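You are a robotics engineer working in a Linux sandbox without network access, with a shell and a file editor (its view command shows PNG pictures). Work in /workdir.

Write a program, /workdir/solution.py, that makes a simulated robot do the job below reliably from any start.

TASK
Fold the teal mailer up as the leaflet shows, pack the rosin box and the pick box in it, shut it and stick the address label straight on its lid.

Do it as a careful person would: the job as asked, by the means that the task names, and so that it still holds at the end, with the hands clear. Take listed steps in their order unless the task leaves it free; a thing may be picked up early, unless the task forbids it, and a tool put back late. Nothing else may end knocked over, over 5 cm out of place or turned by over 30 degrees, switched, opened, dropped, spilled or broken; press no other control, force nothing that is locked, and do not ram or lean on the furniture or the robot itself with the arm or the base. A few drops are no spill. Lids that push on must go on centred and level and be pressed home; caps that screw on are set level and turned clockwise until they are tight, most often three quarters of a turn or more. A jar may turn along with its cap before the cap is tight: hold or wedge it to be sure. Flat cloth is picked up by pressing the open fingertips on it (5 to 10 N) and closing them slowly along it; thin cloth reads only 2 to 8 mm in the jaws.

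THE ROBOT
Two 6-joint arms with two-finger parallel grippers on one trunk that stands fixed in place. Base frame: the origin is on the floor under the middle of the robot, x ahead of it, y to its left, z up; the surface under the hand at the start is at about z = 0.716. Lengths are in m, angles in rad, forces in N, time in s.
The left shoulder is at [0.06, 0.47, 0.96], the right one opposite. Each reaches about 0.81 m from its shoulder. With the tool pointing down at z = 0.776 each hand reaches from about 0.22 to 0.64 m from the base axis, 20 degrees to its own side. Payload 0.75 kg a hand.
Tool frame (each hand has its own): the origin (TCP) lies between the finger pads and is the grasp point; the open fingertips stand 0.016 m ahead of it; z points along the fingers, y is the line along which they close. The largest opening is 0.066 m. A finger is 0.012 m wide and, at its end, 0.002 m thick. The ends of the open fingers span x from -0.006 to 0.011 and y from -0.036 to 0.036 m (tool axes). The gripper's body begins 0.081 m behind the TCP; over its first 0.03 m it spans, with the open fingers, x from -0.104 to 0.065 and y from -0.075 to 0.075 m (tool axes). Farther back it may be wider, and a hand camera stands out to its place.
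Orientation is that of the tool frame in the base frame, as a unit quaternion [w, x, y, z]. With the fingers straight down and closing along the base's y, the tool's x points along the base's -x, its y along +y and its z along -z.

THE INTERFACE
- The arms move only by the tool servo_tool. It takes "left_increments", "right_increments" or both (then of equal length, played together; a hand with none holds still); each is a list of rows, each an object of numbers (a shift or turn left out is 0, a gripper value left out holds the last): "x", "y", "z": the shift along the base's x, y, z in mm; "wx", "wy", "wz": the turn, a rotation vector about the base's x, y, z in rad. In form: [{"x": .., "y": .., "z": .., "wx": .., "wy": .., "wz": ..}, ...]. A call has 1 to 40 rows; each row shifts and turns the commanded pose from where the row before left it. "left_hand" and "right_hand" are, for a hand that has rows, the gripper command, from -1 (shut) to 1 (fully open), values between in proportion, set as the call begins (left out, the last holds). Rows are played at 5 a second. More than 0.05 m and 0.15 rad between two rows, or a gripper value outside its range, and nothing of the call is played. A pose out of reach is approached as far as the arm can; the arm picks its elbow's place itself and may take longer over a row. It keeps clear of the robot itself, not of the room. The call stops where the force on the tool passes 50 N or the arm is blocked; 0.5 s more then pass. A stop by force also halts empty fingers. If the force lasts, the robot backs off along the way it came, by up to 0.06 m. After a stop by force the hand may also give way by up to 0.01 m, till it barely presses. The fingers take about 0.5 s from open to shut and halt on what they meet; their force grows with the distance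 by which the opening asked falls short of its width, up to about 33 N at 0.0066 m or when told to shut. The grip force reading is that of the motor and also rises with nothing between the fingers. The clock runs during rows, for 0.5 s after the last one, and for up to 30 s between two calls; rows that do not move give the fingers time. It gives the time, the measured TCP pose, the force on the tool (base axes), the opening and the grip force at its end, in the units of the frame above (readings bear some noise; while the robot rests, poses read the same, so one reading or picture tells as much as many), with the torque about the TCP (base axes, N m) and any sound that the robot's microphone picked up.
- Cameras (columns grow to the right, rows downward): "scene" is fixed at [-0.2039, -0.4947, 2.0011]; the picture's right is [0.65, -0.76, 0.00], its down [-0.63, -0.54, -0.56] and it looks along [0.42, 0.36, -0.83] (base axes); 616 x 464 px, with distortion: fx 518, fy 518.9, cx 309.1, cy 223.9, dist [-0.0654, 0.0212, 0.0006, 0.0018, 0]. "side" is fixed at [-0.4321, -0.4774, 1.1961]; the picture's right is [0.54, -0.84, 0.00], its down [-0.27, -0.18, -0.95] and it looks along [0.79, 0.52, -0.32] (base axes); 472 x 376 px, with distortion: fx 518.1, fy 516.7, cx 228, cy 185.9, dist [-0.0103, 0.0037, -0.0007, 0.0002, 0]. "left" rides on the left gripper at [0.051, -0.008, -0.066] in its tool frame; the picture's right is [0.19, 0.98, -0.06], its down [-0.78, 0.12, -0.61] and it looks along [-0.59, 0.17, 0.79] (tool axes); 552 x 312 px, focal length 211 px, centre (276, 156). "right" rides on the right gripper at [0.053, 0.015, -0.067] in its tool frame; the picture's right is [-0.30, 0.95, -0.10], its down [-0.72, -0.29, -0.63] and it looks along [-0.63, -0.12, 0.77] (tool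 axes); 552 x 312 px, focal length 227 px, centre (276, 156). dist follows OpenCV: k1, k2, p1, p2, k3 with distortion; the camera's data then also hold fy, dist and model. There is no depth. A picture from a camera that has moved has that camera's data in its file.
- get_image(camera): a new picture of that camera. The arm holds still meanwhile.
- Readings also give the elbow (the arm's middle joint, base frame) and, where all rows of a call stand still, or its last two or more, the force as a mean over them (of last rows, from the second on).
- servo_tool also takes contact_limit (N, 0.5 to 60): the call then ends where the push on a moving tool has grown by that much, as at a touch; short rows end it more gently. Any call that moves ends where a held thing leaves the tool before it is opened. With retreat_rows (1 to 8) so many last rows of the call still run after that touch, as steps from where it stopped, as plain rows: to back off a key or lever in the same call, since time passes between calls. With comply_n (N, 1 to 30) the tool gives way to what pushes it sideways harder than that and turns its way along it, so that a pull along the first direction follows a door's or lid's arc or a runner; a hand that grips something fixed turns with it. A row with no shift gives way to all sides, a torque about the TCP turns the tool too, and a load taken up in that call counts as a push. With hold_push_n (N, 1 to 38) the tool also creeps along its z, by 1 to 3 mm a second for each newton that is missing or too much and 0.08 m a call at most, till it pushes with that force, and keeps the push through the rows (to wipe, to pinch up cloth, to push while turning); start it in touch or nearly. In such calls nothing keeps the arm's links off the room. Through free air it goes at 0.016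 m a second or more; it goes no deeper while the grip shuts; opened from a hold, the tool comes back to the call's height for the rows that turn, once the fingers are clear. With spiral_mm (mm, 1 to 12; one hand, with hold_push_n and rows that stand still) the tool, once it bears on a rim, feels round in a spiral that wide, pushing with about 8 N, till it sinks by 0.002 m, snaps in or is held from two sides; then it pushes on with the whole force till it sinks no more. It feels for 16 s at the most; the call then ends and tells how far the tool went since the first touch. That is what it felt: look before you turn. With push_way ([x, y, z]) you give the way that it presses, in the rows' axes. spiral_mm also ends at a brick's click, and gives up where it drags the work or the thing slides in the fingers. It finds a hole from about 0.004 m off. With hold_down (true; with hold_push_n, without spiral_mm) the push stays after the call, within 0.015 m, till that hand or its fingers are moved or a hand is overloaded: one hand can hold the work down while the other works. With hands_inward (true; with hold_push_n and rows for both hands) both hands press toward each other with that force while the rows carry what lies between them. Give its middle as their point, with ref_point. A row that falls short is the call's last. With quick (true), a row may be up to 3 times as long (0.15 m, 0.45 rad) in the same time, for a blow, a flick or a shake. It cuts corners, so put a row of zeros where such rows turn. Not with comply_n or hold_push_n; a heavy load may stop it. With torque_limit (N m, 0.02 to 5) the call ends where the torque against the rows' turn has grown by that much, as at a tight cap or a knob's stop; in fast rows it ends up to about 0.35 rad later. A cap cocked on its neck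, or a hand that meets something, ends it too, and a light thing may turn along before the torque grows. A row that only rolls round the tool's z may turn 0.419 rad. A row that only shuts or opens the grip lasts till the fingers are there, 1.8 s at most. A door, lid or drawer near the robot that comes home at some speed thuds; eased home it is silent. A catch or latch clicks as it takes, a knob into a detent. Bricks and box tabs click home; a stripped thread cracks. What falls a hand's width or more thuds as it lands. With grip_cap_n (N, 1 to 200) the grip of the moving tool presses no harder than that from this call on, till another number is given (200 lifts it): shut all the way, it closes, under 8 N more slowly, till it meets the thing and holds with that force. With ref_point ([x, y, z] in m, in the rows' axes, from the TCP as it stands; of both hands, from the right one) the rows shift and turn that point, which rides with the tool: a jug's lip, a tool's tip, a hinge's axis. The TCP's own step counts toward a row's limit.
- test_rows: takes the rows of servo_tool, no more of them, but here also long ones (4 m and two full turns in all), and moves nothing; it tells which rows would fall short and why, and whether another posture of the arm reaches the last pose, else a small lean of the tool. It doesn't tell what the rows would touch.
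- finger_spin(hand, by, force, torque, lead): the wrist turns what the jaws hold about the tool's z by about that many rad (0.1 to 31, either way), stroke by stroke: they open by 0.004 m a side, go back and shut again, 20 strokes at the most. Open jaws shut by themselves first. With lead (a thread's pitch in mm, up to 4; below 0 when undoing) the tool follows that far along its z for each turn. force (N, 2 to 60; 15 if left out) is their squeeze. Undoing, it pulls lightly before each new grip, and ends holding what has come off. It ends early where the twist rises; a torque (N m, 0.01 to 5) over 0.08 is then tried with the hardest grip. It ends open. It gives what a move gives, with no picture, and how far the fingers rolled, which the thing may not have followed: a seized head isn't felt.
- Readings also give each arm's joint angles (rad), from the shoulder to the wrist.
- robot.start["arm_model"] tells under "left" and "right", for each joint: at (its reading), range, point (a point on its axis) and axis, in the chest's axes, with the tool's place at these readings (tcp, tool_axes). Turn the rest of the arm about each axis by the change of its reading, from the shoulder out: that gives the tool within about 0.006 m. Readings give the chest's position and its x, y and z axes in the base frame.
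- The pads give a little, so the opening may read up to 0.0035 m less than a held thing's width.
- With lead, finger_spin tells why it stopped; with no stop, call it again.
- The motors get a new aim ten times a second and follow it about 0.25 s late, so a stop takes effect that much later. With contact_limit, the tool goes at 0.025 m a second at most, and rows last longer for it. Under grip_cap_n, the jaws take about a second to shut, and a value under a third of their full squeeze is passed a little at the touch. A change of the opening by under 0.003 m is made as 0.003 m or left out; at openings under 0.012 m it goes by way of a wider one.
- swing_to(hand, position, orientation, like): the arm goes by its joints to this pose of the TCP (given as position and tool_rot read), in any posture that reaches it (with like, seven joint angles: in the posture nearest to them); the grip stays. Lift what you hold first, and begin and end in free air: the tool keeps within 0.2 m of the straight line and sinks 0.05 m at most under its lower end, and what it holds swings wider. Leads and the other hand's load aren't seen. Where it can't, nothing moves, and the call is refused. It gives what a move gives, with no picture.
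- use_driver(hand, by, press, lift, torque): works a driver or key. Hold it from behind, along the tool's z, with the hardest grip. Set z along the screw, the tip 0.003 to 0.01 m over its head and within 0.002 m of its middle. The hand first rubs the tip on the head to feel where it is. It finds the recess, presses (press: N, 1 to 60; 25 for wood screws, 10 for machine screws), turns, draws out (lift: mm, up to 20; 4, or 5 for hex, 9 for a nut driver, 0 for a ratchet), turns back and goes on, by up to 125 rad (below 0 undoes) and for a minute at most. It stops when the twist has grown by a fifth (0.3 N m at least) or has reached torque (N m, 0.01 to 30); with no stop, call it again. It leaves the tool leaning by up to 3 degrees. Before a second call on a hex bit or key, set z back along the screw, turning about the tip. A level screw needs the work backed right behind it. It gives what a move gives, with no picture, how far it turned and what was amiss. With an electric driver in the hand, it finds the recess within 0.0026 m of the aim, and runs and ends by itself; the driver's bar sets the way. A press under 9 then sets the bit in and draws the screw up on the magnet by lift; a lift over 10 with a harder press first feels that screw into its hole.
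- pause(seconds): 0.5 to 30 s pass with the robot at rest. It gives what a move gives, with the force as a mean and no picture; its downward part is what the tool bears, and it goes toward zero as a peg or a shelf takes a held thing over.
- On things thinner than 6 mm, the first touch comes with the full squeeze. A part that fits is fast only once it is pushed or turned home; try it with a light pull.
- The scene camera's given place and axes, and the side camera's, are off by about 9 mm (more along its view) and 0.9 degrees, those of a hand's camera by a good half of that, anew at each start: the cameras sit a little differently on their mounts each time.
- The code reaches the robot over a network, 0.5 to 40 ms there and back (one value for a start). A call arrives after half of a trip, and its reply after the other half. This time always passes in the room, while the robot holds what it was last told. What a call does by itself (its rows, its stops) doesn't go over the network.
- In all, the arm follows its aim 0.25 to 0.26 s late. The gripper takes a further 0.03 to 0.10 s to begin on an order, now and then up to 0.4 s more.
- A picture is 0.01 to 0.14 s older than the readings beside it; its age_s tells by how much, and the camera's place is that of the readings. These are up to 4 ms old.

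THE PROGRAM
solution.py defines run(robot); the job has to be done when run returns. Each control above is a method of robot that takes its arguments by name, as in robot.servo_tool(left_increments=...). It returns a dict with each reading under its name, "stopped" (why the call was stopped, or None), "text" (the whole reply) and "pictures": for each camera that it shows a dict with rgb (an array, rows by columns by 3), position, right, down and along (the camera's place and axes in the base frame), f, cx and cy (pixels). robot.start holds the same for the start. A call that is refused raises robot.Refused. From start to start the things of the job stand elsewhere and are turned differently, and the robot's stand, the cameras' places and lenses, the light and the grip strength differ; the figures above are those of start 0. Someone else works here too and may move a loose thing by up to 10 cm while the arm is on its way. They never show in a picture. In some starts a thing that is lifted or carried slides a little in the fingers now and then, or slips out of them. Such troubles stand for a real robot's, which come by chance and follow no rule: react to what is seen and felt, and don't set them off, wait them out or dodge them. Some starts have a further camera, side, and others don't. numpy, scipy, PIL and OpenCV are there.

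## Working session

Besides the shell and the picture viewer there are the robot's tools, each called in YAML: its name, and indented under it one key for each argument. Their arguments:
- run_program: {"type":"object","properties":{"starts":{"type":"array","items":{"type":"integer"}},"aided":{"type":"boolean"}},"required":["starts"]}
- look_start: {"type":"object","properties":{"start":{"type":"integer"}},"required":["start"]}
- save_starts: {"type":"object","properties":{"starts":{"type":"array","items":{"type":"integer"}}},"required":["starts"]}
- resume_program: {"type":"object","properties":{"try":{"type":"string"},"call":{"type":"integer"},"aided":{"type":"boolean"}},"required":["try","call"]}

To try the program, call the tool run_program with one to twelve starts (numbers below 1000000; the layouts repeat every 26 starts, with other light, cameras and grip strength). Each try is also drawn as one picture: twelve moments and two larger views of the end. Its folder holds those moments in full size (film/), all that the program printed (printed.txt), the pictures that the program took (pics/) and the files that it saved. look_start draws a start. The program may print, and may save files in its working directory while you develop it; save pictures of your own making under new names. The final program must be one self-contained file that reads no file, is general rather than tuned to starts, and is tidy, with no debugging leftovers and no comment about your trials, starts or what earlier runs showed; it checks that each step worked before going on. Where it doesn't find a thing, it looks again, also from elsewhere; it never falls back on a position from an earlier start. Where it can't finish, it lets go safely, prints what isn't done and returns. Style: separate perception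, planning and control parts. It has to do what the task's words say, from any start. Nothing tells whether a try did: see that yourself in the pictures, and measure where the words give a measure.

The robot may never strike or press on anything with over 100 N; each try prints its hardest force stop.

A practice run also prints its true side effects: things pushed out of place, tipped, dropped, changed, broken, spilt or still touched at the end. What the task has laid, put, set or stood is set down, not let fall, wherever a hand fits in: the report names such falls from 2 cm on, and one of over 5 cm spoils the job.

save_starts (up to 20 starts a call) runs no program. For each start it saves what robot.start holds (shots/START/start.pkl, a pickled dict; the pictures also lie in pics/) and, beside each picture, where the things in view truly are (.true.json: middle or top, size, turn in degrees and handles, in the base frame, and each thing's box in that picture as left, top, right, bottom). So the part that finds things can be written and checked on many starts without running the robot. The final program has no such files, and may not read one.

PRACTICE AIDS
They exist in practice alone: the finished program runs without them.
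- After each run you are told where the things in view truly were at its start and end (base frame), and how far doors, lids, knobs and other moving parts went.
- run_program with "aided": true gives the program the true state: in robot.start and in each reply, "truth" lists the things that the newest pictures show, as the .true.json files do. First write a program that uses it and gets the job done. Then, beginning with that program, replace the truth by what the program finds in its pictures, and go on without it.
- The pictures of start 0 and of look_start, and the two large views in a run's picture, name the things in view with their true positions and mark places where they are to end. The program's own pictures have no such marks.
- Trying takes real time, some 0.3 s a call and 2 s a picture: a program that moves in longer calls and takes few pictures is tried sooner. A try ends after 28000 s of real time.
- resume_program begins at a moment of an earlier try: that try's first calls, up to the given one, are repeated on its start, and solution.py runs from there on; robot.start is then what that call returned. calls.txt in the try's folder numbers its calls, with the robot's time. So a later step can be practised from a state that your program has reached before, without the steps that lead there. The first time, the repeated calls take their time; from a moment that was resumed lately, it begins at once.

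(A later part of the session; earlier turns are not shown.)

```bash
cd /workdir && wc -l src/*.py dev/*.py dev/*.sh && cat src/f_skills.py
```

```text
    95 src/a_geometry.py
   204 src/b_models.py
   563 src/c_perception.py
   199 src/d_control.py
   211 src/e_planning.py
   370 src/f_skills.py
   279 src/g_job.py
    27 dev/an1.py
    24 dev/an2.py
    24 dev/an3.py
    23 dev/an4.py
    49 dev/an5.py
    10 dev/an6.py
    17 dev/an7.py
    14 dev/cam.py
    31 dev/common.py
   110 dev/devlib.py
    33 dev/dry.py
     1 dev/e0.py
    16 dev/e1.py
    27 dev/e2.py
     8 dev/e3.py
    13 dev/e4.py
    22 dev/e5.py
    28 dev/e6.py
    16 dev/e7.py
    19 dev/e8.py
    17 dev/e9.py
     9 dev/ed.py
    56 dev/fit0.py
     6 dev/ft.py
    22 dev/geo.py
    14 dev/hinge.py
     9 dev/ik.py
    30 dev/kin.py
    16 dev/lay.py
    11 dev/lay2.py
    19 dev/lib.py
    18 dev/mont.py
    11 dev/ortho.py
    15 dev/rect.py
   192 dev/sim.py
    18 dev/starts.py
    10 dev/tbench.py
    14 dev/tplan.py
     9 dev/tq.py
    17 dev/tsurvey.py
    46 dev/xlib.py
     7 dev/b.sh
     9 dev/build.sh
     3 dev/f.sh
     3 dev/g.sh
     5 dev/s.sh
     5 dev/s0.sh
     4 dev/show.sh
     2 dev/v.sh
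  3030 total
# ======================================================================================
# Skills: what the hands do to the mailer
# ======================================================================================

PARKED = Place(230, -40, 150, out=10, fore=10, twist=20)
HOLD_FLOOR = Place(40, -15, 3, out=44)
HOLD_FLAP = Place(146, 0, 3, out=44)
HOLD_WALL = Place(72, -12, 68, out=74)


class Hands:
    """Moves the hands through places in a frame: the mailer's, unless another is given."""

    def __init__(self, world, arms, frame=None):
        self.world, self.arms, self.frame = world, arms, frame

    def at(self, frame):
        return Hands(self.world, self.arms, frame)

    def poses(self, hand, places):
        return [(self.frame or self.world.mailer) * place.pose(hand) for place in places]

    def go(self, hand, *places, opening=None, **options):
        turn = (self.frame or self.world.mailer).R
        self.arms.move({hand: self.poses(hand, places)}, push={hand: [(place.wrench(hand) @ turn.T).ravel() for place in places]},
                       grip=None if opening is None else {hand: opening * MM}, **options)

    def fly(self, hand, first, *places, opening=None, **options):
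        poses = self.poses(hand, (first, *places))
        self.arms.move({hand: self.arms.swing(hand, poses[0]) + poses[1:]}, speed=0.2, free=True,
                       grip=None if opening is None else {hand: opening * MM}, **options)

    def settle(self, hand, *places, within=1.5, opening=None):
        self.arms.reach({hand: self.poses(hand, places)}, within * MM,
                        grip=None if opening is None else {hand: opening * MM})

    def point(self, hand, place):
        """Where the point of the hand that the place speaks of is now (mailer's frame, mm, as for the right hand)."""
        on_hand = place.pose(hand).inverse()(place.but(aside=0).pose(hand).p)
        return (self.world.mailer.inverse() * self.world.tip(hand))(on_hand) * [SIDE[hand], 1, 1] / MM

    def grip(self, hand, opening, **options):
        return self.arms.grip(hand, opening * MM, **options) / MM

    def wait(self, seconds):
        self.arms.robot.pause(seconds=seconds)

    def clicks(self):
        return self.arms.heard.count("click")

    def survey(self, *hands):
        """Find the mailer and its creases anew, with the fixed cameras and those of these hands."""
        views = [self.arms.look(camera) for camera in (*self.world.fixed, *hands)]
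        self.check(self.world.search_mailer(views) > 0.7, "the mailer does not look as it should")
        for view in views:
            self.world.see_mailer(view)
        return views

    def expect(self, degrees, spread=8):
        self.world.assume_creases(degrees, spread)

    def angle(self, crease):
        return self.world.creases[crease] / DEG

    def check(self, condition, complaint):
        if not condition:
            raise Trouble(complaint)


class Folding(Hands):
    """The folding steps. Each begins and ends with both hands parked beside the mailer."""

    def hold_place(self, hand):
        return HOLD_WALL if self.angle(hand + " outer") > 70 else HOLD_FLAP

    @staticmethod
    def above(place):
        return place.moved(x=60, y=-15, z=30) if place.values["z"] > 50 else place.moved(x=5, z=100)

    def hold(self, hand, place=None):
        place = place or self.hold_place(hand)
        self.fly(hand, self.above(place), place.moved(z=10), opening=50 if place is HOLD_WALL else 60)
        self.go(hand, place, place.but(press=20), speed=0.04)

    def unhold(self, hand, place=None):
        place = place or self.hold_place(hand)
        self.go(hand, place, place.moved(z=5), place.moved(z=15), self.above(place))
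        self.fly(hand, PARKED, opening=66)

    def finish(self, hand, degrees, tolerance, held=None):
        """Park both hands and see that these creases have come to rest where they should."""
        self.fly(hand, PARKED, opening=66)
        self.unhold(OTHER[hand], held)
        self.expect(degrees, 20)
        self.survey(*HANDS)
        for crease, angle in degrees.items():
            self.check(abs(self.angle(crease) - angle) < tolerance, f"the {crease} crease is at {self.angle(crease):.0f} degrees")

    def pinch_up(self, hand, pivot, lean, way):
        """Raise a flat flap a little: one finger presses at the pivot, the other bites the flap's edge."""
        def leaning(angle, opening=66, press=0):
            return pivot.but(**{lean: way * angle}, press=press, aside=np.sign(pivot.values["aside"]) * opening / 2)

        self.fly(hand, pivot.moved(z=100), pivot.moved(z=30), opening=66)
        self.survey(hand)
        self.settle(hand, pivot.moved(z=5))
        self.go(hand, pivot, pivot.but(press=16), speed=0.03)
        card = self.point(hand, pivot)[2]
        self.go(hand, leaning(-4.2, press=16))
        table = self.point(hand, leaning(0, -66))[2]
        self.go(hand, leaning(np.clip((table - card) / 66 / DEG, -3.6, -1.5), press=16))
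        opening = self.grip(hand, 0, grip_cap_n=9)
        self.check(54 < opening < 65, "the finger missed the flap's edge")
        pivot = pivot.moved(**{"y" if lean == "fore" else "x": -3 * way if lean == "fore" else -3})
        self.go(hand, *[leaning(angle, opening, 20) for angle in (0, 4, 10, 16, 22)])
        self.go(hand, leaning(22, press=8), leaning(22), leaning(22).moved(z=5), leaning(22).moved(z=60),
                opening=66, grip_cap_n=200)

    def raise_back_wall(self, hand):
        self.pinch_up(hand, Place(106, 51.3, 1.5, aside=-33), "fore", 1)
        hook = Place(107, 119, 0, out=5, fore=-6, aside=27)
        self.fly(hand, hook.moved(z=40), opening=54)
        self.hold(OTHER[hand], HOLD_FLOOR)
        self.expect({"back": 5, hand + " back ear": 0}, 3)
        self.survey(hand)
        self.settle(hand, hook.moved(z=15), hook.moved(z=2))
        path = [hook.but(z=-1.5, press=6), hook.but(y=106, z=-1.5, press=4)]
        for angle in np.linspace(15, 88, 7):
            fore = max(-6, angle - 68)
            reach, height = polar(61, angle) - polar(np.interp(angle, (45, 75), (2, 7)), 85 + fore)
            path.append(hook.but(x=105, y=47 + reach, z=height, fore=fore, out=np.interp(angle, (15, 60), (5, 22))))
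        self.go(hand, *path)
        self.wait(6)
        self.go(hand, *[place.moved(y=5, z=4) for place in path[:4:-1]], path[5].moved(x=8, y=5, z=35),
                path[5].moved(x=70, y=-25, z=75))
        self.expect({hand + " back ear": 10})
        self.finish(hand, {"back": 42}, 18, HOLD_FLOOR)

    def fold_back_wall(self, hand):
        def pushing(angle):
            reach, height = polar(np.interp(angle, (45, 110), (90, 63)), angle) - polar(4, angle + 90)
            return Place(np.interp(angle, (45, 110), (66, 71)), 54 + reach, height, out=np.interp(angle, (130, 160), (66, 58)))

        self.hold(OTHER[hand])
        behind = pushing(45).but(y=180, z=32, out=64)
        self.fly(hand, behind.moved(x=120, y=-60, z=70), opening=0)
        self.survey(hand)
        self.go(hand, behind.moved(x=85, z=10), behind, free=True)
        self.go(hand, behind.but(y=155, z=58), *map(pushing, np.linspace(45, 163, 14)), pushing(163).but(press=4))
        self.wait(20)
        self.go(hand, *map(pushing, np.linspace(150, 75, 7)), pushing(75).moved(y=35), pushing(75).moved(x=110, y=35, z=20))
        self.expect({"left back ear": -15, "right back ear": -15})
        self.expect({"lid": 0, "tuck": 0, "left wing": 0, "right wing": 0}, 3)
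        self.finish(hand, {"back": 91}, 8)

    def fold_front_wall(self, hand):
        self.pinch_up(hand, Place(99, -51.3, 1.5, aside=33), "fore", -1)
        hook = Place(-5, -120, 60, out=8, fore=5, aside=-33)
        self.fly(hand, hook, opening=66)
        self.hold(OTHER[hand])
        self.expect({"front": 6}, 4)
        self.survey(hand)
        path = [hook.but(y=-121, z=-1.5, out=5, press=6), hook.but(y=-109, z=-1.5, out=5, press=4)]
        for angle in np.linspace(25, 165, 15):
            reach, height = polar(61, angle) - polar(13, max(angle, 60)) - polar(1.5, angle + 90)
            path.append(hook.but(y=-52 - reach, z=height, fore=np.interp(angle, (30, 150), (5, 30)),
                                 aside=-33 if angle < 70 else -22))
        self.settle(hand, path[0].moved(z=20), path[0].moved(z=3))
        self.go(hand, *path[:7], speed=0.1)
        self.go(hand, *path[7:], path[-1].but(press=4), speed=0.1, opening=44)
        self.wait(4)
        self.go(hand, *path[:8:-1], path[8].but(y=-70, z=55), path[8].but(y=-75, z=75), path[8].but(x=100, y=-80, z=100), speed=0.15)
        self.expect({"left front ear": -25, "right front ear": -25}, 12)
        self.finish(hand, {"front": 90}, 12)

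    def fold_ears(self, hand):
        self.hold(OTHER[hand])
        self.survey(hand)
        for end in (1, -1):
            track = ((36, -26, 10, 46), (39, 0, 11, 47), (34, 22, 19, 52), (25, 35, 26, 55), (12, 40, 32, 58),
                     (-3, 38, 35, 60), (-16, 31, 36, 61), (-23, 19, 37, 62))
            path = [Place(90 + x, end * (54 - y), z, out=out, aside=-24 * end) for x, y, z, out in track]
            start = path[0].but(x=100, y=106 * end, z=16, out=50, aside=0)
            self.fly(hand, start.moved(x=55, z=100), start.moved(x=30, z=50), start, opening=0)
            self.go(hand, start.but(x=115, y=96 * end), path[0].but(aside=0), path[1].but(aside=0))
            self.go(hand, path[2], opening=48)
            self.go(hand, *path[3:], speed=0.03)
            pinch = path[-1].but(y=end * 50, aside=0)
            self.go(hand, pinch, pinch, pinch, opening=9)
            self.wait(2)
            self.go(hand, *path[:2:-1], path[3].moved(x=22, z=15), path[3].moved(x=30, z=85), opening=48)
        self.expect({"front": 87, "back": 86}, 4)
        self.finish(hand, {hand + " front ear": 94, hand + " back ear": 94}, 35)

    def roll_side(self, hand):
        self.pinch_up(hand, Place(159, 0, 1.5, twist=-90, aside=33), "out", -1)
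        hook = Place(227, -8, 3, out=4, fore=4, twist=-90, aside=-33)
        self.go(hand, hook.moved(z=45), opening=66, free=True)
        self.hold(OTHER[hand])
        self.expect({hand + " inner": 6}, 4)
        self.survey(hand)
        self.go(hand, hook, free=True)
        curl = ((216, 3), (211, 22), (200, 45), (180, 73), (150, 92), (115, 104), (85, 104))
        self.go(hand, *[hook.but(x=x, z=z, fore=np.interp(x, (120, 200), (16, 4))) for x, z in curl])
        self.go(hand, hook.but(x=140, z=125, fore=16), hook.but(x=240, y=-20, z=135))
        top = Place(62, 15, 74, out=72)
        self.fly(hand, top.but(x=215, z=130, out=25), top.but(x=200, z=62, out=30), opening=14)
        self.go(hand, top.but(x=165, z=62, out=38), top.but(x=135, z=80, out=50), top.but(x=100, z=98, out=66), top.but(x=70, z=97), top.but(z=85, press=2),
                top.but(press=10), speed=0.08)
        self.go(hand, top.but(z=68, press=20))
        self.wait(8)
        self.go(hand, top, top.moved(z=20), top.moved(x=80, z=50), top.moved(x=150, y=-30, z=70))

    def lock_side(self, hand):
        def pushing(angle):
            reach, height = polar(np.interp(angle, (50, 80), (62, 54)), angle) + polar(2.5, angle - 90)
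            return Place(93.2 + reach, -3, height, out=17, fore=8, twist=-90, aside=-25)

        def squeezing(lean, opening, depth):
            place = pushing(90).but(out=lean, aside=-opening / 2)
            x, z = np.array([96, 64.5]) - polar(depth, 90 - lean) - polar(0.089 * depth * (lean < 0), -lean)
            return place.but(x=max(x, 97) if lean > 0 else x, z=z)

        self.fly(hand, pushing(30).moved(x=80, z=100), pushing(30).moved(x=35, z=30), opening=50)
        self.go(hand, *map(pushing, (45, 55, 65, 76, 88)), squeezing(8, 50, 12), squeezing(-10, 50, 20))
        for lean, opening, depth in ((-24, 42, 32), (-24, 33, 34), (-22, 26, 35), (-19, 0, 36)):
            self.go(hand, squeezing(lean, max(opening, 21), depth), opening=opening)
        self.seat(hand, squeezing(-19, 21, 36))

    def seat(self, hand, shut):
        enough = self.clicks() + 2
        self.go(hand, shut, opening=0, grip_cap_n=8)
        for force in (12, 18, 23, 28, 33):
            if self.clicks() < enough:
                self.go(hand, shut.but(press=force, inward=-3))
        self.go(hand, shut.moved(z=4))
        self.go(hand, Place(89, -3, 32, out=-15, fore=8, twist=-90), opening=40, grip_cap_n=200)
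        self.check(self.clicks() >= enough, "the tabs did not click into their slots")
        self.go(hand, Place(89, -3, 45, out=-8, fore=8, twist=-90), Place(89, -3, 80, fore=8, twist=-90),
                Place(130, -20, 120, fore=8, twist=-90))

    def fold_side(self, hand):
        self.roll_side(hand)
        self.lock_side(hand)
        self.expect({f"{hand} {part}": 90 for part in ("front ear", "back ear", "top", "inner")}, 1)
        self.expect({"front": 89, "back": 89}, 2)
        self.finish(hand, {hand + " outer": 90}, 15)

    def fold_tuck(self, hand):
        """Take the tuck flap by its side edge and roll it over with the wrist."""
        self.hold(OTHER[hand])
        self.survey(hand)
        _, y, z = panel_poses(Pose(), self.world.creases)["tuck"](PANELS["tuck"].pivot) / MM

        def rolled(angle):
            up, ahead = polar(32, angle)
            return Place(54, y - ahead, z + up, out=90, twist=180, fore=angle)

        self.fly(hand, rolled(0).but(x=150, y=0, z=230), rolled(0).but(x=105), opening=40)
        self.settle(hand, rolled(0))
        self.grip(hand, 0)
        self.go(hand, *[rolled(angle).moved(fore=min(angle, 12)) for angle in np.linspace(10, 150, 15)], opening=0)
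        self.wait(8)
        self.go(hand, *map(rolled, np.linspace(140, 90, 6)))
        self.go(hand, rolled(90), rolled(90), rolled(90).but(x=100), rolled(90).moved(x=110, y=-30), opening=36)
        self.expect({hand + " wing": -8})
        self.expect({"lid": 0}, 4)
        self.finish(hand, {"tuck": 88}, 25)

    def fold_wing(self, hand):
        self.hold(OTHER[hand])
        self.survey(hand)
        _, y, z = panel_poses(Pose(), self.world.creases)["lid"]([0, 172 * MM, 0]) / MM
        track = ((42, 0), (37, 23), (27, 37), (13, 43), (-3, 41), (-17, 33), (-24, 20))
        path = [Place(82 + x, y - ahead, z, out=72, aside=-24) for x, ahead in track]
        start = path[0].but(y=y + 22, aside=0)
        self.fly(hand, start.moved(x=70, y=-50, z=20), start.moved(x=40), start, opening=0)
        self.go(hand, path[0].but(aside=0))
        self.go(hand, path[1], opening=48)
        self.go(hand, *path[2:], speed=0.04)
        pinch = path[-1].but(y=y - 4, aside=0)
        self.go(hand, pinch, pinch, pinch, opening=9)
        self.wait(1)
        self.go(hand, *path[:2:-1], path[2], path[2].moved(x=50), opening=48)
        self.expect({"lid": 0}, 4)
        self.finish(hand, {hand + " wing": 95}, 20)

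    def shut_lid(self, hand):
        """Bring the lid down with one fingertip on it and the other bending the tuck flap under."""
        self.survey(hand)
        creases = self.world.creases
        hinge = np.array([54.0, 0]) + polar(63, creases["back"] / DEG)

        def touching(lid, tuck):
            crease = hinge + polar(104.7, 90 + lid)
            return (crease - polar(42, 90 + lid) + polar(1.5, lid),
                    crease + polar(26, 90 + lid + tuck) + polar(1.5, lid + tuck))

        def wedge(lid, tuck, opening=None):
            on_lid, on_tuck = touching(lid, tuck)
            lean = np.arctan2(*(on_lid - on_tuck)[::-1]) / DEG
            return Place(10, *on_tuck, out=np.interp(lid, (0, 45), (28, 10)), fore=max(lean, -12), aside=-(opening or np.linalg.norm(on_lid - on_tuck)) / 2)

        def pressing(lid, fore, opening):
            return Place(10, *touching(lid, 0)[0], out=10, fore=fore, aside=opening / 2)

        lid, tuck = (creases["back"] + creases["lid"]) / DEG - 90, creases["tuck"] / DEG
        self.fly(hand, wedge(lid, tuck, 48).moved(x=120, y=-40, z=40), opening=48)
        self.settle(hand, wedge(lid, tuck, 48).moved(z=35), wedge(lid, tuck, 48).moved(z=6))
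        self.go(hand, *[wedge(a, b, 48).but(press=4) for a, b in np.linspace((lid, tuck), (44, 100), 8)], speed=0.04)
        self.go(hand, wedge(47, 112).but(press=4), opening=42)
        self.go(hand, wedge(50, 125).but(press=4), opening=36)
        self.go(hand, *[wedge(angle, 125).but(press=4) for angle in (56, 62, 68, 73)], speed=0.04)
        self.go(hand, pressing(74, 10, 44).but(press=3), opening=44)
        self.go(hand, pressing(75, -2, 54).but(press=3), opening=54)
        self.go(hand, *[pressing(angle, -2, 54).but(press=5) for angle in (80, 85, 90)], speed=0.04)
        self.go(hand, pressing(90, -2, 54).but(press=14))
        self.go(hand, pressing(90, -2, 54), pressing(90, -2, 54).moved(z=70))
        self.fly(hand, PARKED, opening=66)
        self.expect({"lid": 88}, 10)
        self.expect({"tuck": 95, "left wing": 92, "right wing": 92}, 4)
        self.survey(*HANDS)
        self.check(self.angle("lid") > 84, "the lid is not shut")


class Rehearsal(Folding):
    """Goes through the steps without the robot, to learn how much room each takes."""

    def __init__(self, world):
        super().__init__(copy.deepcopy(world), None)
        self.tracks, self.clicked = {}, 0

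    def sweep(self, step, hand):
        card = card_points(self.world.creases)
        self.tracks = {each: [(PARKED.pose(each), FULL_OPENING)] for each in HANDS}
        step(self, hand)
        return Sweep(self.tracks, card)

    def go(self, hand, *places, opening=None, **_):
        track = self.tracks[hand]
        track += [(place.pose(hand), track[-1][1] if opening is None else opening * MM) for place in places]

    fly = settle = go

    def point(self, hand, place):
        return np.zeros(3)

    def grip(self, hand, opening, **_):
        return 60

    def clicks(self):
        self.clicked += 2
        return self.clicked

    def skip(self, *_):
        pass

    wait = survey = check = skip


def rehearse(world, steps):
    """For each of the steps in turn, its sweep for each hand that may do it."""
    sweeps = []
    for step, hands in steps:
        tries = {hand: Rehearsal(world) for hand in hands}
        sweeps.append({hand: tries[hand].sweep(step, hand) for hand in hands})
        world = tries[hands[0]].world
    return sweeps
```

```bash
cd /workdir && cat src/g_job.py
```

```text
# ======================================================================================
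# The job
# ======================================================================================

ASIDE = Place(300, -85, 260)
CALIBRATION = (Place(40, 50, 170, fore=-5, twist=90), Place(30, -10, 130, out=15, twist=63), Place(10, 40, 110),
               Place(115, 10, 70, out=25), Place(120, -50, 75, fore=-10, twist=-59), Place(100, -40, 60, out=10),
               Place(110, 60, 65, out=30, twist=90), Place(120, 0, 90, out=-5, twist=121), Place(100, -20, 200, out=10, fore=12, twist=100))
OVERLOOK = (Place(200, -45, 210), Place(350, -45, 210), Place(500, -65, 210))
WALL_GRIP = Place(89.5, -3, 42, fore=8, twist=-90)
BOX_SEATS = {"pick box": 27, "rosin box": -31}
LABEL_SEAT = Pose([20 * MM, 1 * MM, 64.5 * MM])
STEPS = ((Folding.raise_back_wall, HANDS), (Folding.fold_back_wall, HANDS), (Folding.fold_front_wall, HANDS),
         (Folding.fold_ears, ["left"]), (Folding.fold_ears, ["right"]), (Folding.fold_side, ["left"]),
         (Folding.fold_side, ["right"]), (Folding.fold_tuck, HANDS), (Folding.fold_wing, ["right"]),
         (Folding.fold_wing, ["left"]), (Folding.shut_lid, HANDS))


class Job(Folding):
    def __init__(self, robot):
        world = World(robot.start)
        super().__init__(world, Arms(robot, world))
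        self.bench = None

    def tour(self, hand, frame, places):
        """A picture from each of the places that the hand can reach."""
        for place in places:
            try:
                self.arms.move({hand: self.arms.swing(hand, frame * place.pose(hand))}, speed=0.2, free=True,
                               grip={hand: FULL_OPENING})
            except Trouble:
                continue
            yield self.arms.look(hand)
        self.arms.move({hand: self.arms.swing(hand, self.ahead() * ASIDE.pose(hand))}, speed=0.2, free=True)

    def ahead(self, x=0.385, y=0.0):
        return Pose([x, y, self.world.mailer.p[2]], rotation(-EZ * np.pi / 2))

    def calibrate(self):
        """Learn the errors of arms and cameras from views of the flat blank. Gives the widest of these views."""
        world, arms = self.world, self.arms
        arms.move({hand: self.ahead() * ASIDE.pose(hand) for hand in HANDS}, free=True)
        views = [arms.look(camera) for camera in (*world.fixed, *HANDS)]
        score, pose = locate_blank(world, views)
        self.check(score > 0.5, "the mailer is not in sight")
        world.assume_mailer(pose, 12 * MM, 0.05)
        wide = {view.camera: view for view in views}
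        for camera in world.fixed:
            world.see_mailer(wide[camera])
        frame = self.ahead(*np.clip(pose([0, 0.03, 0])[:2], (0.32, -0.08), (0.37, 0.06)))
        for hand in HANDS:
            for count, view in enumerate(self.tour(hand, frame, CALIBRATION)):
                if count < 2:
                    world.see_fingers(view)
                if world.see_mailer(view, 0.45)[1] < 0.45:
                    self.survey(hand)
                wide[hand] = view
        return list(wide.values())

    def look_around(self, earlier=()):
        """Find the things on the table from above."""
        bench = self.bench
        views = [view for hand in HANDS for view in self.tour(hand, self.ahead(), OVERLOOK)]
        views += [self.arms.look(camera) for camera in self.world.fixed]
        bench.map_table([*views, *earlier])
        if earlier:
            bench.find_stand()
            bench.find_wall()
        bench.find_feeder(views)
        for name in BOXES:
            bench.find_box(name, views)

    @property
    def room(self):
        return Room(self.world, self.bench.things)

    def park(self):
        for hand in HANDS:
            self.fly(hand, PARKED, opening=66)

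    # ---- making room -------------------------------------------------------------------

    def drag(self, goal, pull=3, press=6, lean=5):
        """Slide the mailer under two fingertips that press on flat parts of it."""
        stations = way_between(self.world.mailer, goal)
        spots, twists = [(135, 0), (135, 35), (190, 0), (190, 35)], (-90, -130, 150)
        if abs(self.angle("back")) < 3:
            spots, twists = spots + [(112, 85), (100, 165)], (90, 130, -90)
        paths, pushes = {}, {}
        for hand in HANDS:
            _, (spot,) = roomiest(self.room, [(hand, [Place(x, y, 1.5, twist=twist)]) 
                                              for x, y in spots for twist in twists], 0, stations)
            upright = [station * spot.pose(hand) for station in stations[:1] * 2 + stations]
            way = unit(upright[-1].p - upright[0].p)
            paths[hand] = [pose.nudged(np.r_[0, 0, 0, cross(EZ, way) * lean * DEG]) for pose in upright]
            pushes[hand] = [np.r_[along * way - down * EZ, 0, 0, 0] for along, down in [(0, 0), (0, press)] + [(pull, press)] * 7]
            self.fly(hand, spot.but(x=200, z=130), spot.but(z=40), opening=0)
        self.arms.move({hand: path[0].shifted(10 * MM * EZ) for hand, path in paths.items()}, free=True)
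        self.arms.move(paths, speed=0.06, push=pushes)
        self.world.assume_mailer(goal, 6 * MM, 0.04)
        self.arms.move({hand: [path[-1], path[-1].shifted(100 * MM * EZ)] for hand, path in paths.items()})

    def shift(self, hand, goal):
        """Slide the mailer by a finished side wall."""
        self.fly(hand, WALL_GRIP.moved(x=70, z=70), WALL_GRIP.moved(z=30), WALL_GRIP, opening=40)
        self.check(5 < self.grip(hand, 0, grip_cap_n=18) < 16, "the fingers missed the side wall")
        self.arms.move({hand: [station * WALL_GRIP.moved(z=2).pose(hand) for station in way_between(self.world.mailer, goal)]}, speed=0.06)
        self.world.assume_mailer(goal, 6 * MM, 0.04)
        self.grip(hand, 40, grip_cap_n=200)
        self.go(hand, WALL_GRIP.moved(z=30), WALL_GRIP.moved(x=70, z=70))

    def make_room(self, sweeps):
        """Clear the boxes away and slide the mailer until the next step has room. Gives the hand for that step."""
        for _ in range(5):
            plan = plan_stations(self.room, sweeps)
            self.clear_boxes(work_area(self.world, plan, sweeps))
            station, hand = plan[0]
            if station is None:
                break
            for goal in plan_slide(self.room, station):
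                walls = [(side, [WALL_GRIP]) for side in HANDS if self.hold_place(side) is HOLD_WALL]
                if walls:
                    self.shift(roomiest(self.room, walls, 40, way_between(self.world.mailer, goal))[0], goal)
                else:
                    self.drag(goal)
                self.park()
                self.survey(*HANDS)
        return hand

    # ---- the two boxes -----------------------------------------------------------------

    def take_box(self, name):
        """Grip a box on the table and lift it a little. Gives the hand, the box's pose and its width in mm."""
        for _ in range(4):
            if name in self.bench.things:
                _, hand, frame = plan_box_grip(self.room, name, self.bench.things[name])
                self.bench.things[name] = frame
                self.at(frame).fly(hand, BOX_GRIP.moved(z=120), opening=66)
                views = [self.arms.look(hand)]
                self.at(frame).fly(hand, BOX_GRIP.moved(z=45))
                if self.bench.trace_box(name, views + [self.arms.look(hand)]):
                    near, width = self.at(self.bench.things[name]), BOXES[name][0] / MM
                    near.settle(hand, BOX_GRIP.moved(z=25), within=2.5, opening=width + 18)
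                    near.go(hand, BOX_GRIP, speed=0.06)
                    held = self.grip(hand, 0, grip_cap_n=12)
                    if abs(held - width) < 8:
                        near.go(hand, BOX_GRIP.moved(z=BOX_LIFT), carrying=True)
                        return hand, near.frame, held
                    near.go(hand, BOX_GRIP, BOX_GRIP.moved(z=45), opening=width + 18, grip_cap_n=200)
                self.at(frame).go(hand, BOX_GRIP.moved(z=120))
            self.look_around()
        raise Trouble(f"the {name} could not be picked up")

    def put_box(self, hand, frame, width, clear):
        """Set the held box down in the frame and draw the hand up to that height."""
        near = self.at(frame)
        near.go(hand, BOX_GRIP.moved(z=8), BOX_GRIP.but(press=3), speed=0.06, carrying=True)
        self.check(abs(self.world.opening[hand] / MM - width) < 5, "a box slipped from the fingers")
        self.grip(hand, width + 9, grip_cap_n=200)
        near.go(hand, BOX_GRIP.moved(z=clear))

    def clear_boxes(self, busy):
        def in_the_way(name):
            return name in things and busy.query(things[name].p[:2])[0] < np.hypot(*BOXES[name][:2]) / 2 + 0.025

        things = self.bench.things
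        for name in sorted(filter(in_the_way, BOXES), key=lambda name: -plan_box_grip(self.room, name, things[name])[0]):
            hand, start, width = self.take_box(name)
            spot = plan_parking(self.room, self.bench, busy, name, hand, start) or start
            self.arms.move({hand: [frame * BOX_GRIP.moved(z=BOX_LIFT).pose(hand) for frame in way_between(start, spot)]}, carrying=True)
            self.put_box(hand, spot, width, 120)
            things[name] = spot

    def pack(self, name):
        self.survey(*HANDS)
        hand, _, width = self.take_box(name)
        self.fly(hand, BOX_GRIP.moved(x=215, z=BOX_LIFT + 5), carrying=True)
        self.survey(OTHER[hand])
        seat = self.world.mailer * Pose([BOX_SEATS[name] * MM, -2 * MM, CARD / 2])
        self.arms.reach({hand: self.poses(hand, [BOX_GRIP.moved(x=150, z=78)]) + [seat * BOX_GRIP.moved(z=76).pose(hand)]}, 2 * MM, carrying=True)
        self.put_box(hand, seat, width, 75)
        self.bench.things[name] = seat
        self.grip(hand, 66)
        inside = self.bench.trace_box(name, [self.arms.look(hand)])
        self.go(hand, BOX_GRIP.moved(x=170, y=-20, z=110))
        self.fly(hand, PARKED)
        self.check(inside, f"the {name} is not in the mailer")
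        del self.bench.things[name]

    # ---- the label ---------------------------------------------------------------------

    def take_label(self):
        """Peel the label off its feeder. Gives the hand and its place in the label's frame."""
        for _ in range(3):
            if "feeder" in self.bench.things:
                frame, views = self.bench.things["feeder"] * LABEL_ON_FEEDER, []
                hand, (over, beside, grip) = roomiest(self.room, list(label_grips()), 20, [frame], ("feeder", "label"))
                for place in (Place(0, -20, 70, out=5, twist=90), Place(40, -15, 45, out=45, twist=90)):
                    self.at(frame).fly(hand, place, opening=66)
                    views.append(self.arms.look(hand))
                if self.bench.trace_label(views):
                    near = self.at(self.bench.things["feeder"] * LABEL_ON_FEEDER)
                    near.fly(hand, over, opening=20)
                    near.settle(hand, beside)
                    near.settle(hand, grip, within=2)
                    self.grip(hand, 0)
                    near.go(hand, *[grip.moved(y=y, z=z) for y, z in ((2, 15), (8, 35), (20, 60), (20, 90))], speed=0.04)
                    return hand, grip
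            self.look_around()
        raise Trouble("the label is not on its feeder")

    def label_on_lid(self, hand, target):
        """Where this hand's camera sees the label on the lid."""
        view = self.arms.look(hand)
        self.world.loosen_mailer(2 * MM, 0.015)
        self.world.see_mailer(view)
        pose, _, plain = trace_rectangle([view], self.world.mailer * target, LABEL, 0.08)
        self.check(plain > 0.3, "the label is not on the lid")
        return pose

    def stick_label(self):
        hand, grip = self.take_label()
        helper, grip = OTHER[hand], grip.but(z=3.5, out=64)
        self.survey(helper)
        watch = Place(75 + SIDE[helper] * LABEL_SEAT.p[0] / MM, 0, 108, out=8)
        self.fly(helper, watch, opening=66)
        frame = self.world.mailer * LABEL_SEAT
        self.at(frame).fly(hand, grip.moved(x=-5, y=7, z=70), grip.moved(x=-5, y=7, z=45))
        self.at(frame).go(hand, grip.moved(x=-2, y=3, z=25), grip.moved(z=10), grip, speed=0.03)
        for _ in range(3):
            seen = self.label_on_lid(helper, LABEL_SEAT)
            error = seen.twist_to(self.world.mailer * LABEL_SEAT)
            if np.linalg.norm(error[:2]) < 3 * MM and abs(error[5]) < 1.5 * DEG:
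                break
            frame = self.world.mailer * LABEL_SEAT * seen.inverse() * frame
            self.at(frame).go(hand, grip.moved(z=8), grip, speed=0.03)
        pin = Place(15 + SIDE[helper] * LABEL_SEAT.p[0] / MM, 8, 64.5, out=25)
        self.go(helper, pin.moved(z=12), opening=40, free=True)
        self.go(helper, pin, pin.but(press=10), speed=0.03)
        loose = grip.but(aside=-3)
        self.at(frame).go(hand, loose, opening=6)
        self.at(frame).go(hand, loose.moved(x=25, y=-10), speed=0.02)
        self.at(frame).go(hand, loose.moved(x=80, y=-20, z=50))
        self.fly(hand, PARKED, opening=66)
        self.go(helper, pin, pin.moved(z=10))
        self.press_label(helper)
        self.go(helper, watch, opening=66)
        askew = wrap(self.label_on_lid(helper, LABEL_SEAT).yaw - self.world.mailer.yaw)
        self.fly(helper, PARKED)
        self.check(abs(askew) < 5 * DEG, "the label sits askew")

    def press_label(self, hand):
        """Dab all over the label with both fingertips, working away from where it already sticks."""
        dabs = [Place(x, y, 0, out=10) for line, x in enumerate(np.linspace(24, -24, 5))
                for y in np.linspace(17, -17, 5) * (-1) ** line]
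        self.at(self.world.mailer * LABEL_SEAT).go(
            hand, *[place for dab in dabs for place in (dab.but(z=5), dab.but(z=4), dab.but(press=7), dab.but(press=7), dab.but(z=5), dab.but(z=5))],
            opening=42)

    # ---- the whole ---------------------------------------------------------------------

    def prepare(self):
        views = self.calibrate()
        self.bench = Bench(self.world, views)
        self.look_around(views)

    def fold(self, first, last):
        sweeps = rehearse(self.world, STEPS[first:])
        for index, (step, _) in enumerate(STEPS[first:last]):
            hand = self.make_room(sweeps[index:])
            step(self, hand)

    def work(self):
        self.prepare()
        self.fold(0, 7)
        for name in BOX_SEATS:
            self.pack(name)
        self.fold(7, 11)
        self.stick_label()
```

```bash
cd /workdir && cat src/a_geometry.py src/b_models.py
```

```text
"""Fold a roll-end mailer, pack two small boxes in it, shut it and label it.

Parts: geometry and models, perception, control, planning, and the job itself.
Lengths are in metres and angles in radians unless a name says otherwise.
"""
import copy
import re
from functools import cached_property

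import cv2
import numpy as np
from scipy.ndimage import gaussian_filter1d, map_coordinates
from scipy.spatial import cKDTree

MM = 1e-3
DEG = np.pi / 180
HANDS = ("left", "right")
EX, EY, EZ = np.eye(3)


# ======================================================================================
# Geometry
# ======================================================================================

def unit(v):
    v = np.asarray(v, float)
    return v / (np.linalg.norm(v, axis=-1, keepdims=True) + 1e-12)


def cross(a, b):
    a, b = np.asarray(a, float), np.asarray(b, float)
    return a[..., [1, 2, 0]] * b[..., [2, 0, 1]] - a[..., [2, 0, 1]] * b[..., [1, 2, 0]]


def angle_between(a, b):
    return np.arccos(np.clip(np.sum(unit(a) * unit(b), axis=-1), -1, 1))


def rotation(vector):
    return cv2.Rodrigues(np.asarray(vector, float))[0]


def rotation_vector(matrix):
    skew = 0.5 * np.array([matrix[2, 1] - matrix[1, 2], matrix[0, 2] - matrix[2, 0],
                           matrix[1, 0] - matrix[0, 1]])
    if np.trace(matrix) > 3 - 1e-6:
        return skew
    return cv2.Rodrigues(np.ascontiguousarray(matrix))[0].ravel()


def wrap(angle, period=2 * np.pi):
    return (angle + period / 2) % period - period / 2


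class Pose:
    """A rigid transform: position p and rotation matrix R."""

    def __init__(self, p=(0, 0, 0), R=None):
        self.p = np.array(p, float)
        self.R = np.eye(3) if R is None else R

    def __mul__(self, other):
        return Pose(self.p + self.R @ other.p, self.R @ other.R)

    def __call__(self, points):
        return np.asarray(points) @ self.R.T + self.p

    def inverse(self):
        return Pose(-self.R.T @ self.p, self.R.T)

    def shifted(self, shift):
        return Pose(self.p + shift, self.R)

    def nudged(self, twist):
        return Pose(self.p + twist[:3], rotation(twist[3:]) @ self.R)

    def turned(self, yaw):
        return Pose(self.p, rotation(EZ * yaw) @ self.R)

    def toward(self, other, share):
        return self.nudged(self.twist_to(other) * share)

    def twist_to(self, other):
        return np.r_[other.p - self.p, rotation_vector(other.R @ self.R.T)]

    @property
    def yaw(self):
        return np.arctan2(self.R[1, 0], self.R[0, 0])

    @staticmethod
    def about(point, axis, angle):
        R = rotation(np.asarray(axis, float) * angle)
        return Pose(point - R @ point, R)


# ======================================================================================
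# Models: the arm, the fingers and the mailer's die cut
# ======================================================================================

TIP = Pose([2.8 * MM, 0, 16 * MM])      # middle of the fingertips in the tool frame
FULL_OPENING = 66 * MM


def read_tool(reading, hand):
    w, *v = reading[hand + "_tool_rot"]
    return Pose(reading[hand + "_position"], rotation(2 * np.arctan2(np.linalg.norm(v), w) * unit(v)))


class Kinematics:
    """One arm's nominal kinematics, from the model that the robot gives."""

    def __init__(self, start, hand):
        model = start["arm_model"][hand]
        chest = Pose(start["chest position"], np.array(start["chest axes"]).T)
        self.hand = hand
        self.used = [i for i, axis in enumerate(model["axis"]) if any(axis)]
        self.rest = np.array(model["at"])[self.used]
        self.limits = np.array(model["range"])[self.used]
        self.points = chest(np.array(model["point"])[self.used])
        self.axes = unit(np.array(model["axis"])[self.used] @ chest.R.T)
        u, _, vt = np.linalg.svd(np.array(model["tool_axes"]).T)
        self.tool = chest * Pose(model["tcp"], u @ vt)

    def chain(self, q):
        """The tool's pose, and a point on and the direction of each joint's axis."""
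        R, shift = np.eye(3), np.zeros(3)
        points, axes = np.empty((6, 3)), np.empty((6, 3))
        for i in range(6):
            points[i], axes[i] = R @ self.points[i] + shift, R @ self.axes[i]
            R = R @ rotation(self.axes[i] * (q[i] - self.rest[i]))
            shift = points[i] - R @ self.points[i]
        return Pose(shift, R) * self.tool, points, axes

    def forward(self, q):
        return self.chain(q)[0]

    def jacobian(self, q, at=None):
        tool, points, axes = self.chain(q)
        return np.vstack([cross(axes, (tool.p if at is None else at) - points).T, axes.T])

    def inverse(self, pose, seed):
        """Joint angles near the seed that give the pose, or None."""
        q = np.array(seed, float)
        for _ in range(40):
            tool, points, axes = self.chain(q)
            error = tool.twist_to(pose)
            if np.abs(error).max() < 2e-5:
                return q
            J = np.vstack([cross(axes, tool.p - points).T, axes.T])
            step = np.linalg.solve(J.T @ J + 1e-6 * np.eye(6), J.T @ error)
            q += step * min(1, 0.4 / np.abs(step).max())
            q[2] = max(q[2], 0.23)
        return None

    def posture(self, pose, seed):
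        """Joint angles for a pose that may be far from the seed, with the wrist bent its usual way."""
        start = self.forward(seed)
        q = self.inverse(start.nudged(start.twist_to(pose) / 2), seed)
        q = self.inverse(pose, seed if q is None else q)
        if q is None:
            return None
        return wrap(q if q[4] > 0 else q * [1, 1, 1, 1, -1, 1] + [0, 0, 0, np.pi, 0, np.pi])

    def slack(self, q):
        """How far the joints are from the nearest limit."""
        return min(np.min(q - self.limits[:, 0]), np.min(self.limits[:, 1] - q))

    def ease(self, positions, turns):
        """For many tool poses at once: how far the joints stay from their limits and from straight."""
        shoulder, elbow, wrist = self.points[[1, 2, 4]]
        upper, fore = np.linalg.norm(elbow - shoulder), np.linalg.norm(wrist - elbow)
        span = positions + turns @ self.tool.inverse()(wrist) - shoulder
        bend = np.arccos(np.clip((np.sum(span ** 2, axis=-1) - upper ** 2 - fore ** 2) / (2 * upper * fore), -1, 1))
        slope = angle_between(span, EZ) - np.arctan2(fore * np.sin(bend), upper + fore * np.cos(bend))
        outward = unit(span * [1, 1, 0])
        forearm = outward * np.sin(slope + bend)[..., None] + EZ * np.cos(slope + bend)[..., None]
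        hinge, flexion = cross(forearm, turns[..., 2]), angle_between(forearm, turns[..., 2])
        most = self.limits[:, 1]
        return np.min([bend - 0.25, 2 * (most[1] - self.rest[1] + angle_between(elbow - shoulder, EZ) - slope),
                       most[3] - angle_between(hinge, cross(EZ, outward)), most[4] - flexion, flexion - 0.12,
                       most[5] - angle_between(hinge, turns[..., 1])], axis=0)

    def read(self, reading):
        """Joint angles, sharpened by the more finely given tool position."""
        q = np.array(reading[self.hand + "_joint angles"])[self.used]
        J = self.jacobian(q)[:3]
        error = reading[self.hand + "_position"] - self.forward(q).p
        return q + J.T @ np.linalg.solve(J @ J.T + 0.01 * np.eye(3), error)

    def gravity(self, q):
        """Rough torque of the arm's own weight on each joint."""
        tool, points, axes = self.chain(q)
        forearm = points[4] - points[2]
        lumps = ((0.80, points[1] + 0.7 * (points[2] - points[1]), 2),
                 (0.32, points[2] + 0.35 * forearm, 3), (0.41, points[2] + 0.83 * forearm, 4),
                 (0.12, tool([0, 0, -0.155]), 5), (0.60, tool([-0.02, 0, -0.095]), 6))
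        torque = np.zeros(6)
        for mass, at, joints in lumps:
            lever = at - points[:joints]
            torque[:joints] += 9.81 * mass * (lever[:, 0] * axes[:joints, 1] - lever[:, 1] * axes[:joints, 0])
        return torque


def finger_outline(opening):
    """Points, tangents and outward directions of the fingers' edges, in the tool frame."""
    rows = []
    for side in (1, -1):
        y = opening / 2 - 0.18 * MM
        for back in np.arange(3, 36, 2) * MM:
            z = 16 * MM - back
            rows.append(([-2.17 * MM - 0.343 * back, side * (y + 0.089 * back), z],
                         [-0.343, side * 0.089, -1], [-1, 0, 0]))
            rows.append(([7.8 * MM + 0.202 * back, side * (y + 0.88 * MM + 0.429 * back), z],
                         [0.202, side * 0.429, -1], [1, side, 0.3]))
        rows += [([x, side * y, 16 * MM], [1, 0, 0], [0, 0, 1]) for x in np.linspace(0, 5.8, 6) * MM]
    return tuple(np.array(column, float) for column in zip(*rows))


def hand_hull(opening):
    """Points on the outside of a hand, in the fingertips' frame."""
    half = opening / 2 / MM
    points = [(x, half + y, -back) for back, y, xs in ((0, 1, (-5, 5)), (20, 10, (-12, 9)), (40, 19, (-19, 13)), (60, 27, (-26, 18)))
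              for x in xs]
    points += [(x, y, z) for x in (-20, 20) for y in (15, 45, 75) for z in (-88, -112)]
    points += [(63, 22, z) for z in (-84, -103)]
    points += [(x, 25, z) for x in (-60, -90, -117) for z in (-109, -150)]
    points += [(x, 25, z) for x in (-25, 25) for z in (-150, -180, -210, -240)]
    return np.vstack([points, np.multiply(points, [1, -1, 1])]) * MM


# The mailer's frame: origin in the middle of its floor, in the card's middle plane;
# x to its right, y toward the lid, z up. The die cut is given in millimetres.
CARD = 3 * MM


class Panel:
    def __init__(self, parent, pivot, axis, outline):
        outline = np.array(outline, float)
        if cv2.contourArea(outline.astype(np.float32), oriented=True) < 0:
            outline = outline[::-1]
        self.parent = parent
        self.pivot = np.r_[pivot, 0] * MM
        self.axis = np.asarray(axis, float)
        self.outline = np.c_[outline, np.zeros(len(outline))] * MM


def die_cut():
    def both_sides(half):
        return half + [(-x, y) for x, y in half[::-1]]

    panels = {
        "floor": Panel(None, (0, 0), EX, both_sides([(93.2, -54), (93.2, 54)])),
        "front": Panel("floor", (0, -54), -EX, both_sides([(90, -116.3), (90, -54)])),
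        "back": Panel("floor", (0, 54), EX, both_sides([(90, 54), (90, 117)])),
        "lid": Panel("back", (0, 117), EX, both_sides([(82, 117), (82, 221.7)])),
        "tuck": Panel("lid", (0, 221.7), EX,
                      both_sides([(77.6, 221.7), (77, 256), (74.5, 266), (68, 274), (58, 277.3)])),
    }
    ear = [(90, 57), (134, 57), (138, 61), (138, 98.5), (113.5, 113), (90, 114.5)]
    for side, sign in (("left", -1), ("right", 1)):
        for name, parent, outline in (
                ("front ear", "front", [(x, -y) for x, y in ear]),
                ("back ear", "back", ear),
                ("outer", "floor", [(93.2, -55.3), (156.2, -55.3), (156.2, 55.3), (93.2, 55.3)]),
                ("top", side + " outer", [(156.2, -51.5), (163.2, -51.2), (163.2, 51.2), (156.2, 51.5)]),
                ("inner", side + " top", [(163.2, -51.2), (222, -48.3), (222, 48.3), (163.2, 51.2)]),
                ("wing", "lid", [(82, 119), (93, 121), (105, 128), (115, 137), (134.3, 163),
                                 (134.3, 196), (82, 213)])):
            panels[f"{side} {name}"] = Panel(parent, (sign * outline[0][0], 0), -sign * EY,
                                             [(sign * x, y) for x, y in outline])
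    return panels


PANELS = die_cut()
CREASES = [name for name in PANELS if name != "floor"]


# The other things: footprint and height in metres. The boxes' sizes vary by about a tenth.
BOXES = {"rosin box": (0.040, 0.040, 0.022), "pick box": (0.046, 0.076, 0.021)}
LABEL = (0.060, 0.085)
FEEDER = (0.120, 0.118, 0.075)
LABEL_ON_FEEDER = Pose([0, -0.040, FEEDER[2]])
STAND = (0.420, 0.193, 0.265)
STAND_SLANT = 28 * DEG


def rectangle(size, grown=0.0):
    return np.array([[1, 1, 0], [-1, 1, 0], [-1, -1, 0], [1, -1, 0]]) * (np.r_[size[:2], 0] / 2 + grown)


def panel_poses(floor, angles):
    """Where each panel's flat coordinates go for these crease angles."""
    poses = {"floor": floor}
    for name in CREASES:
        panel = PANELS[name]
        poses[name] = poses[panel.parent] * Pose.about(panel.pivot, panel.axis, angles.get(name, 0.0))
    return poses
```

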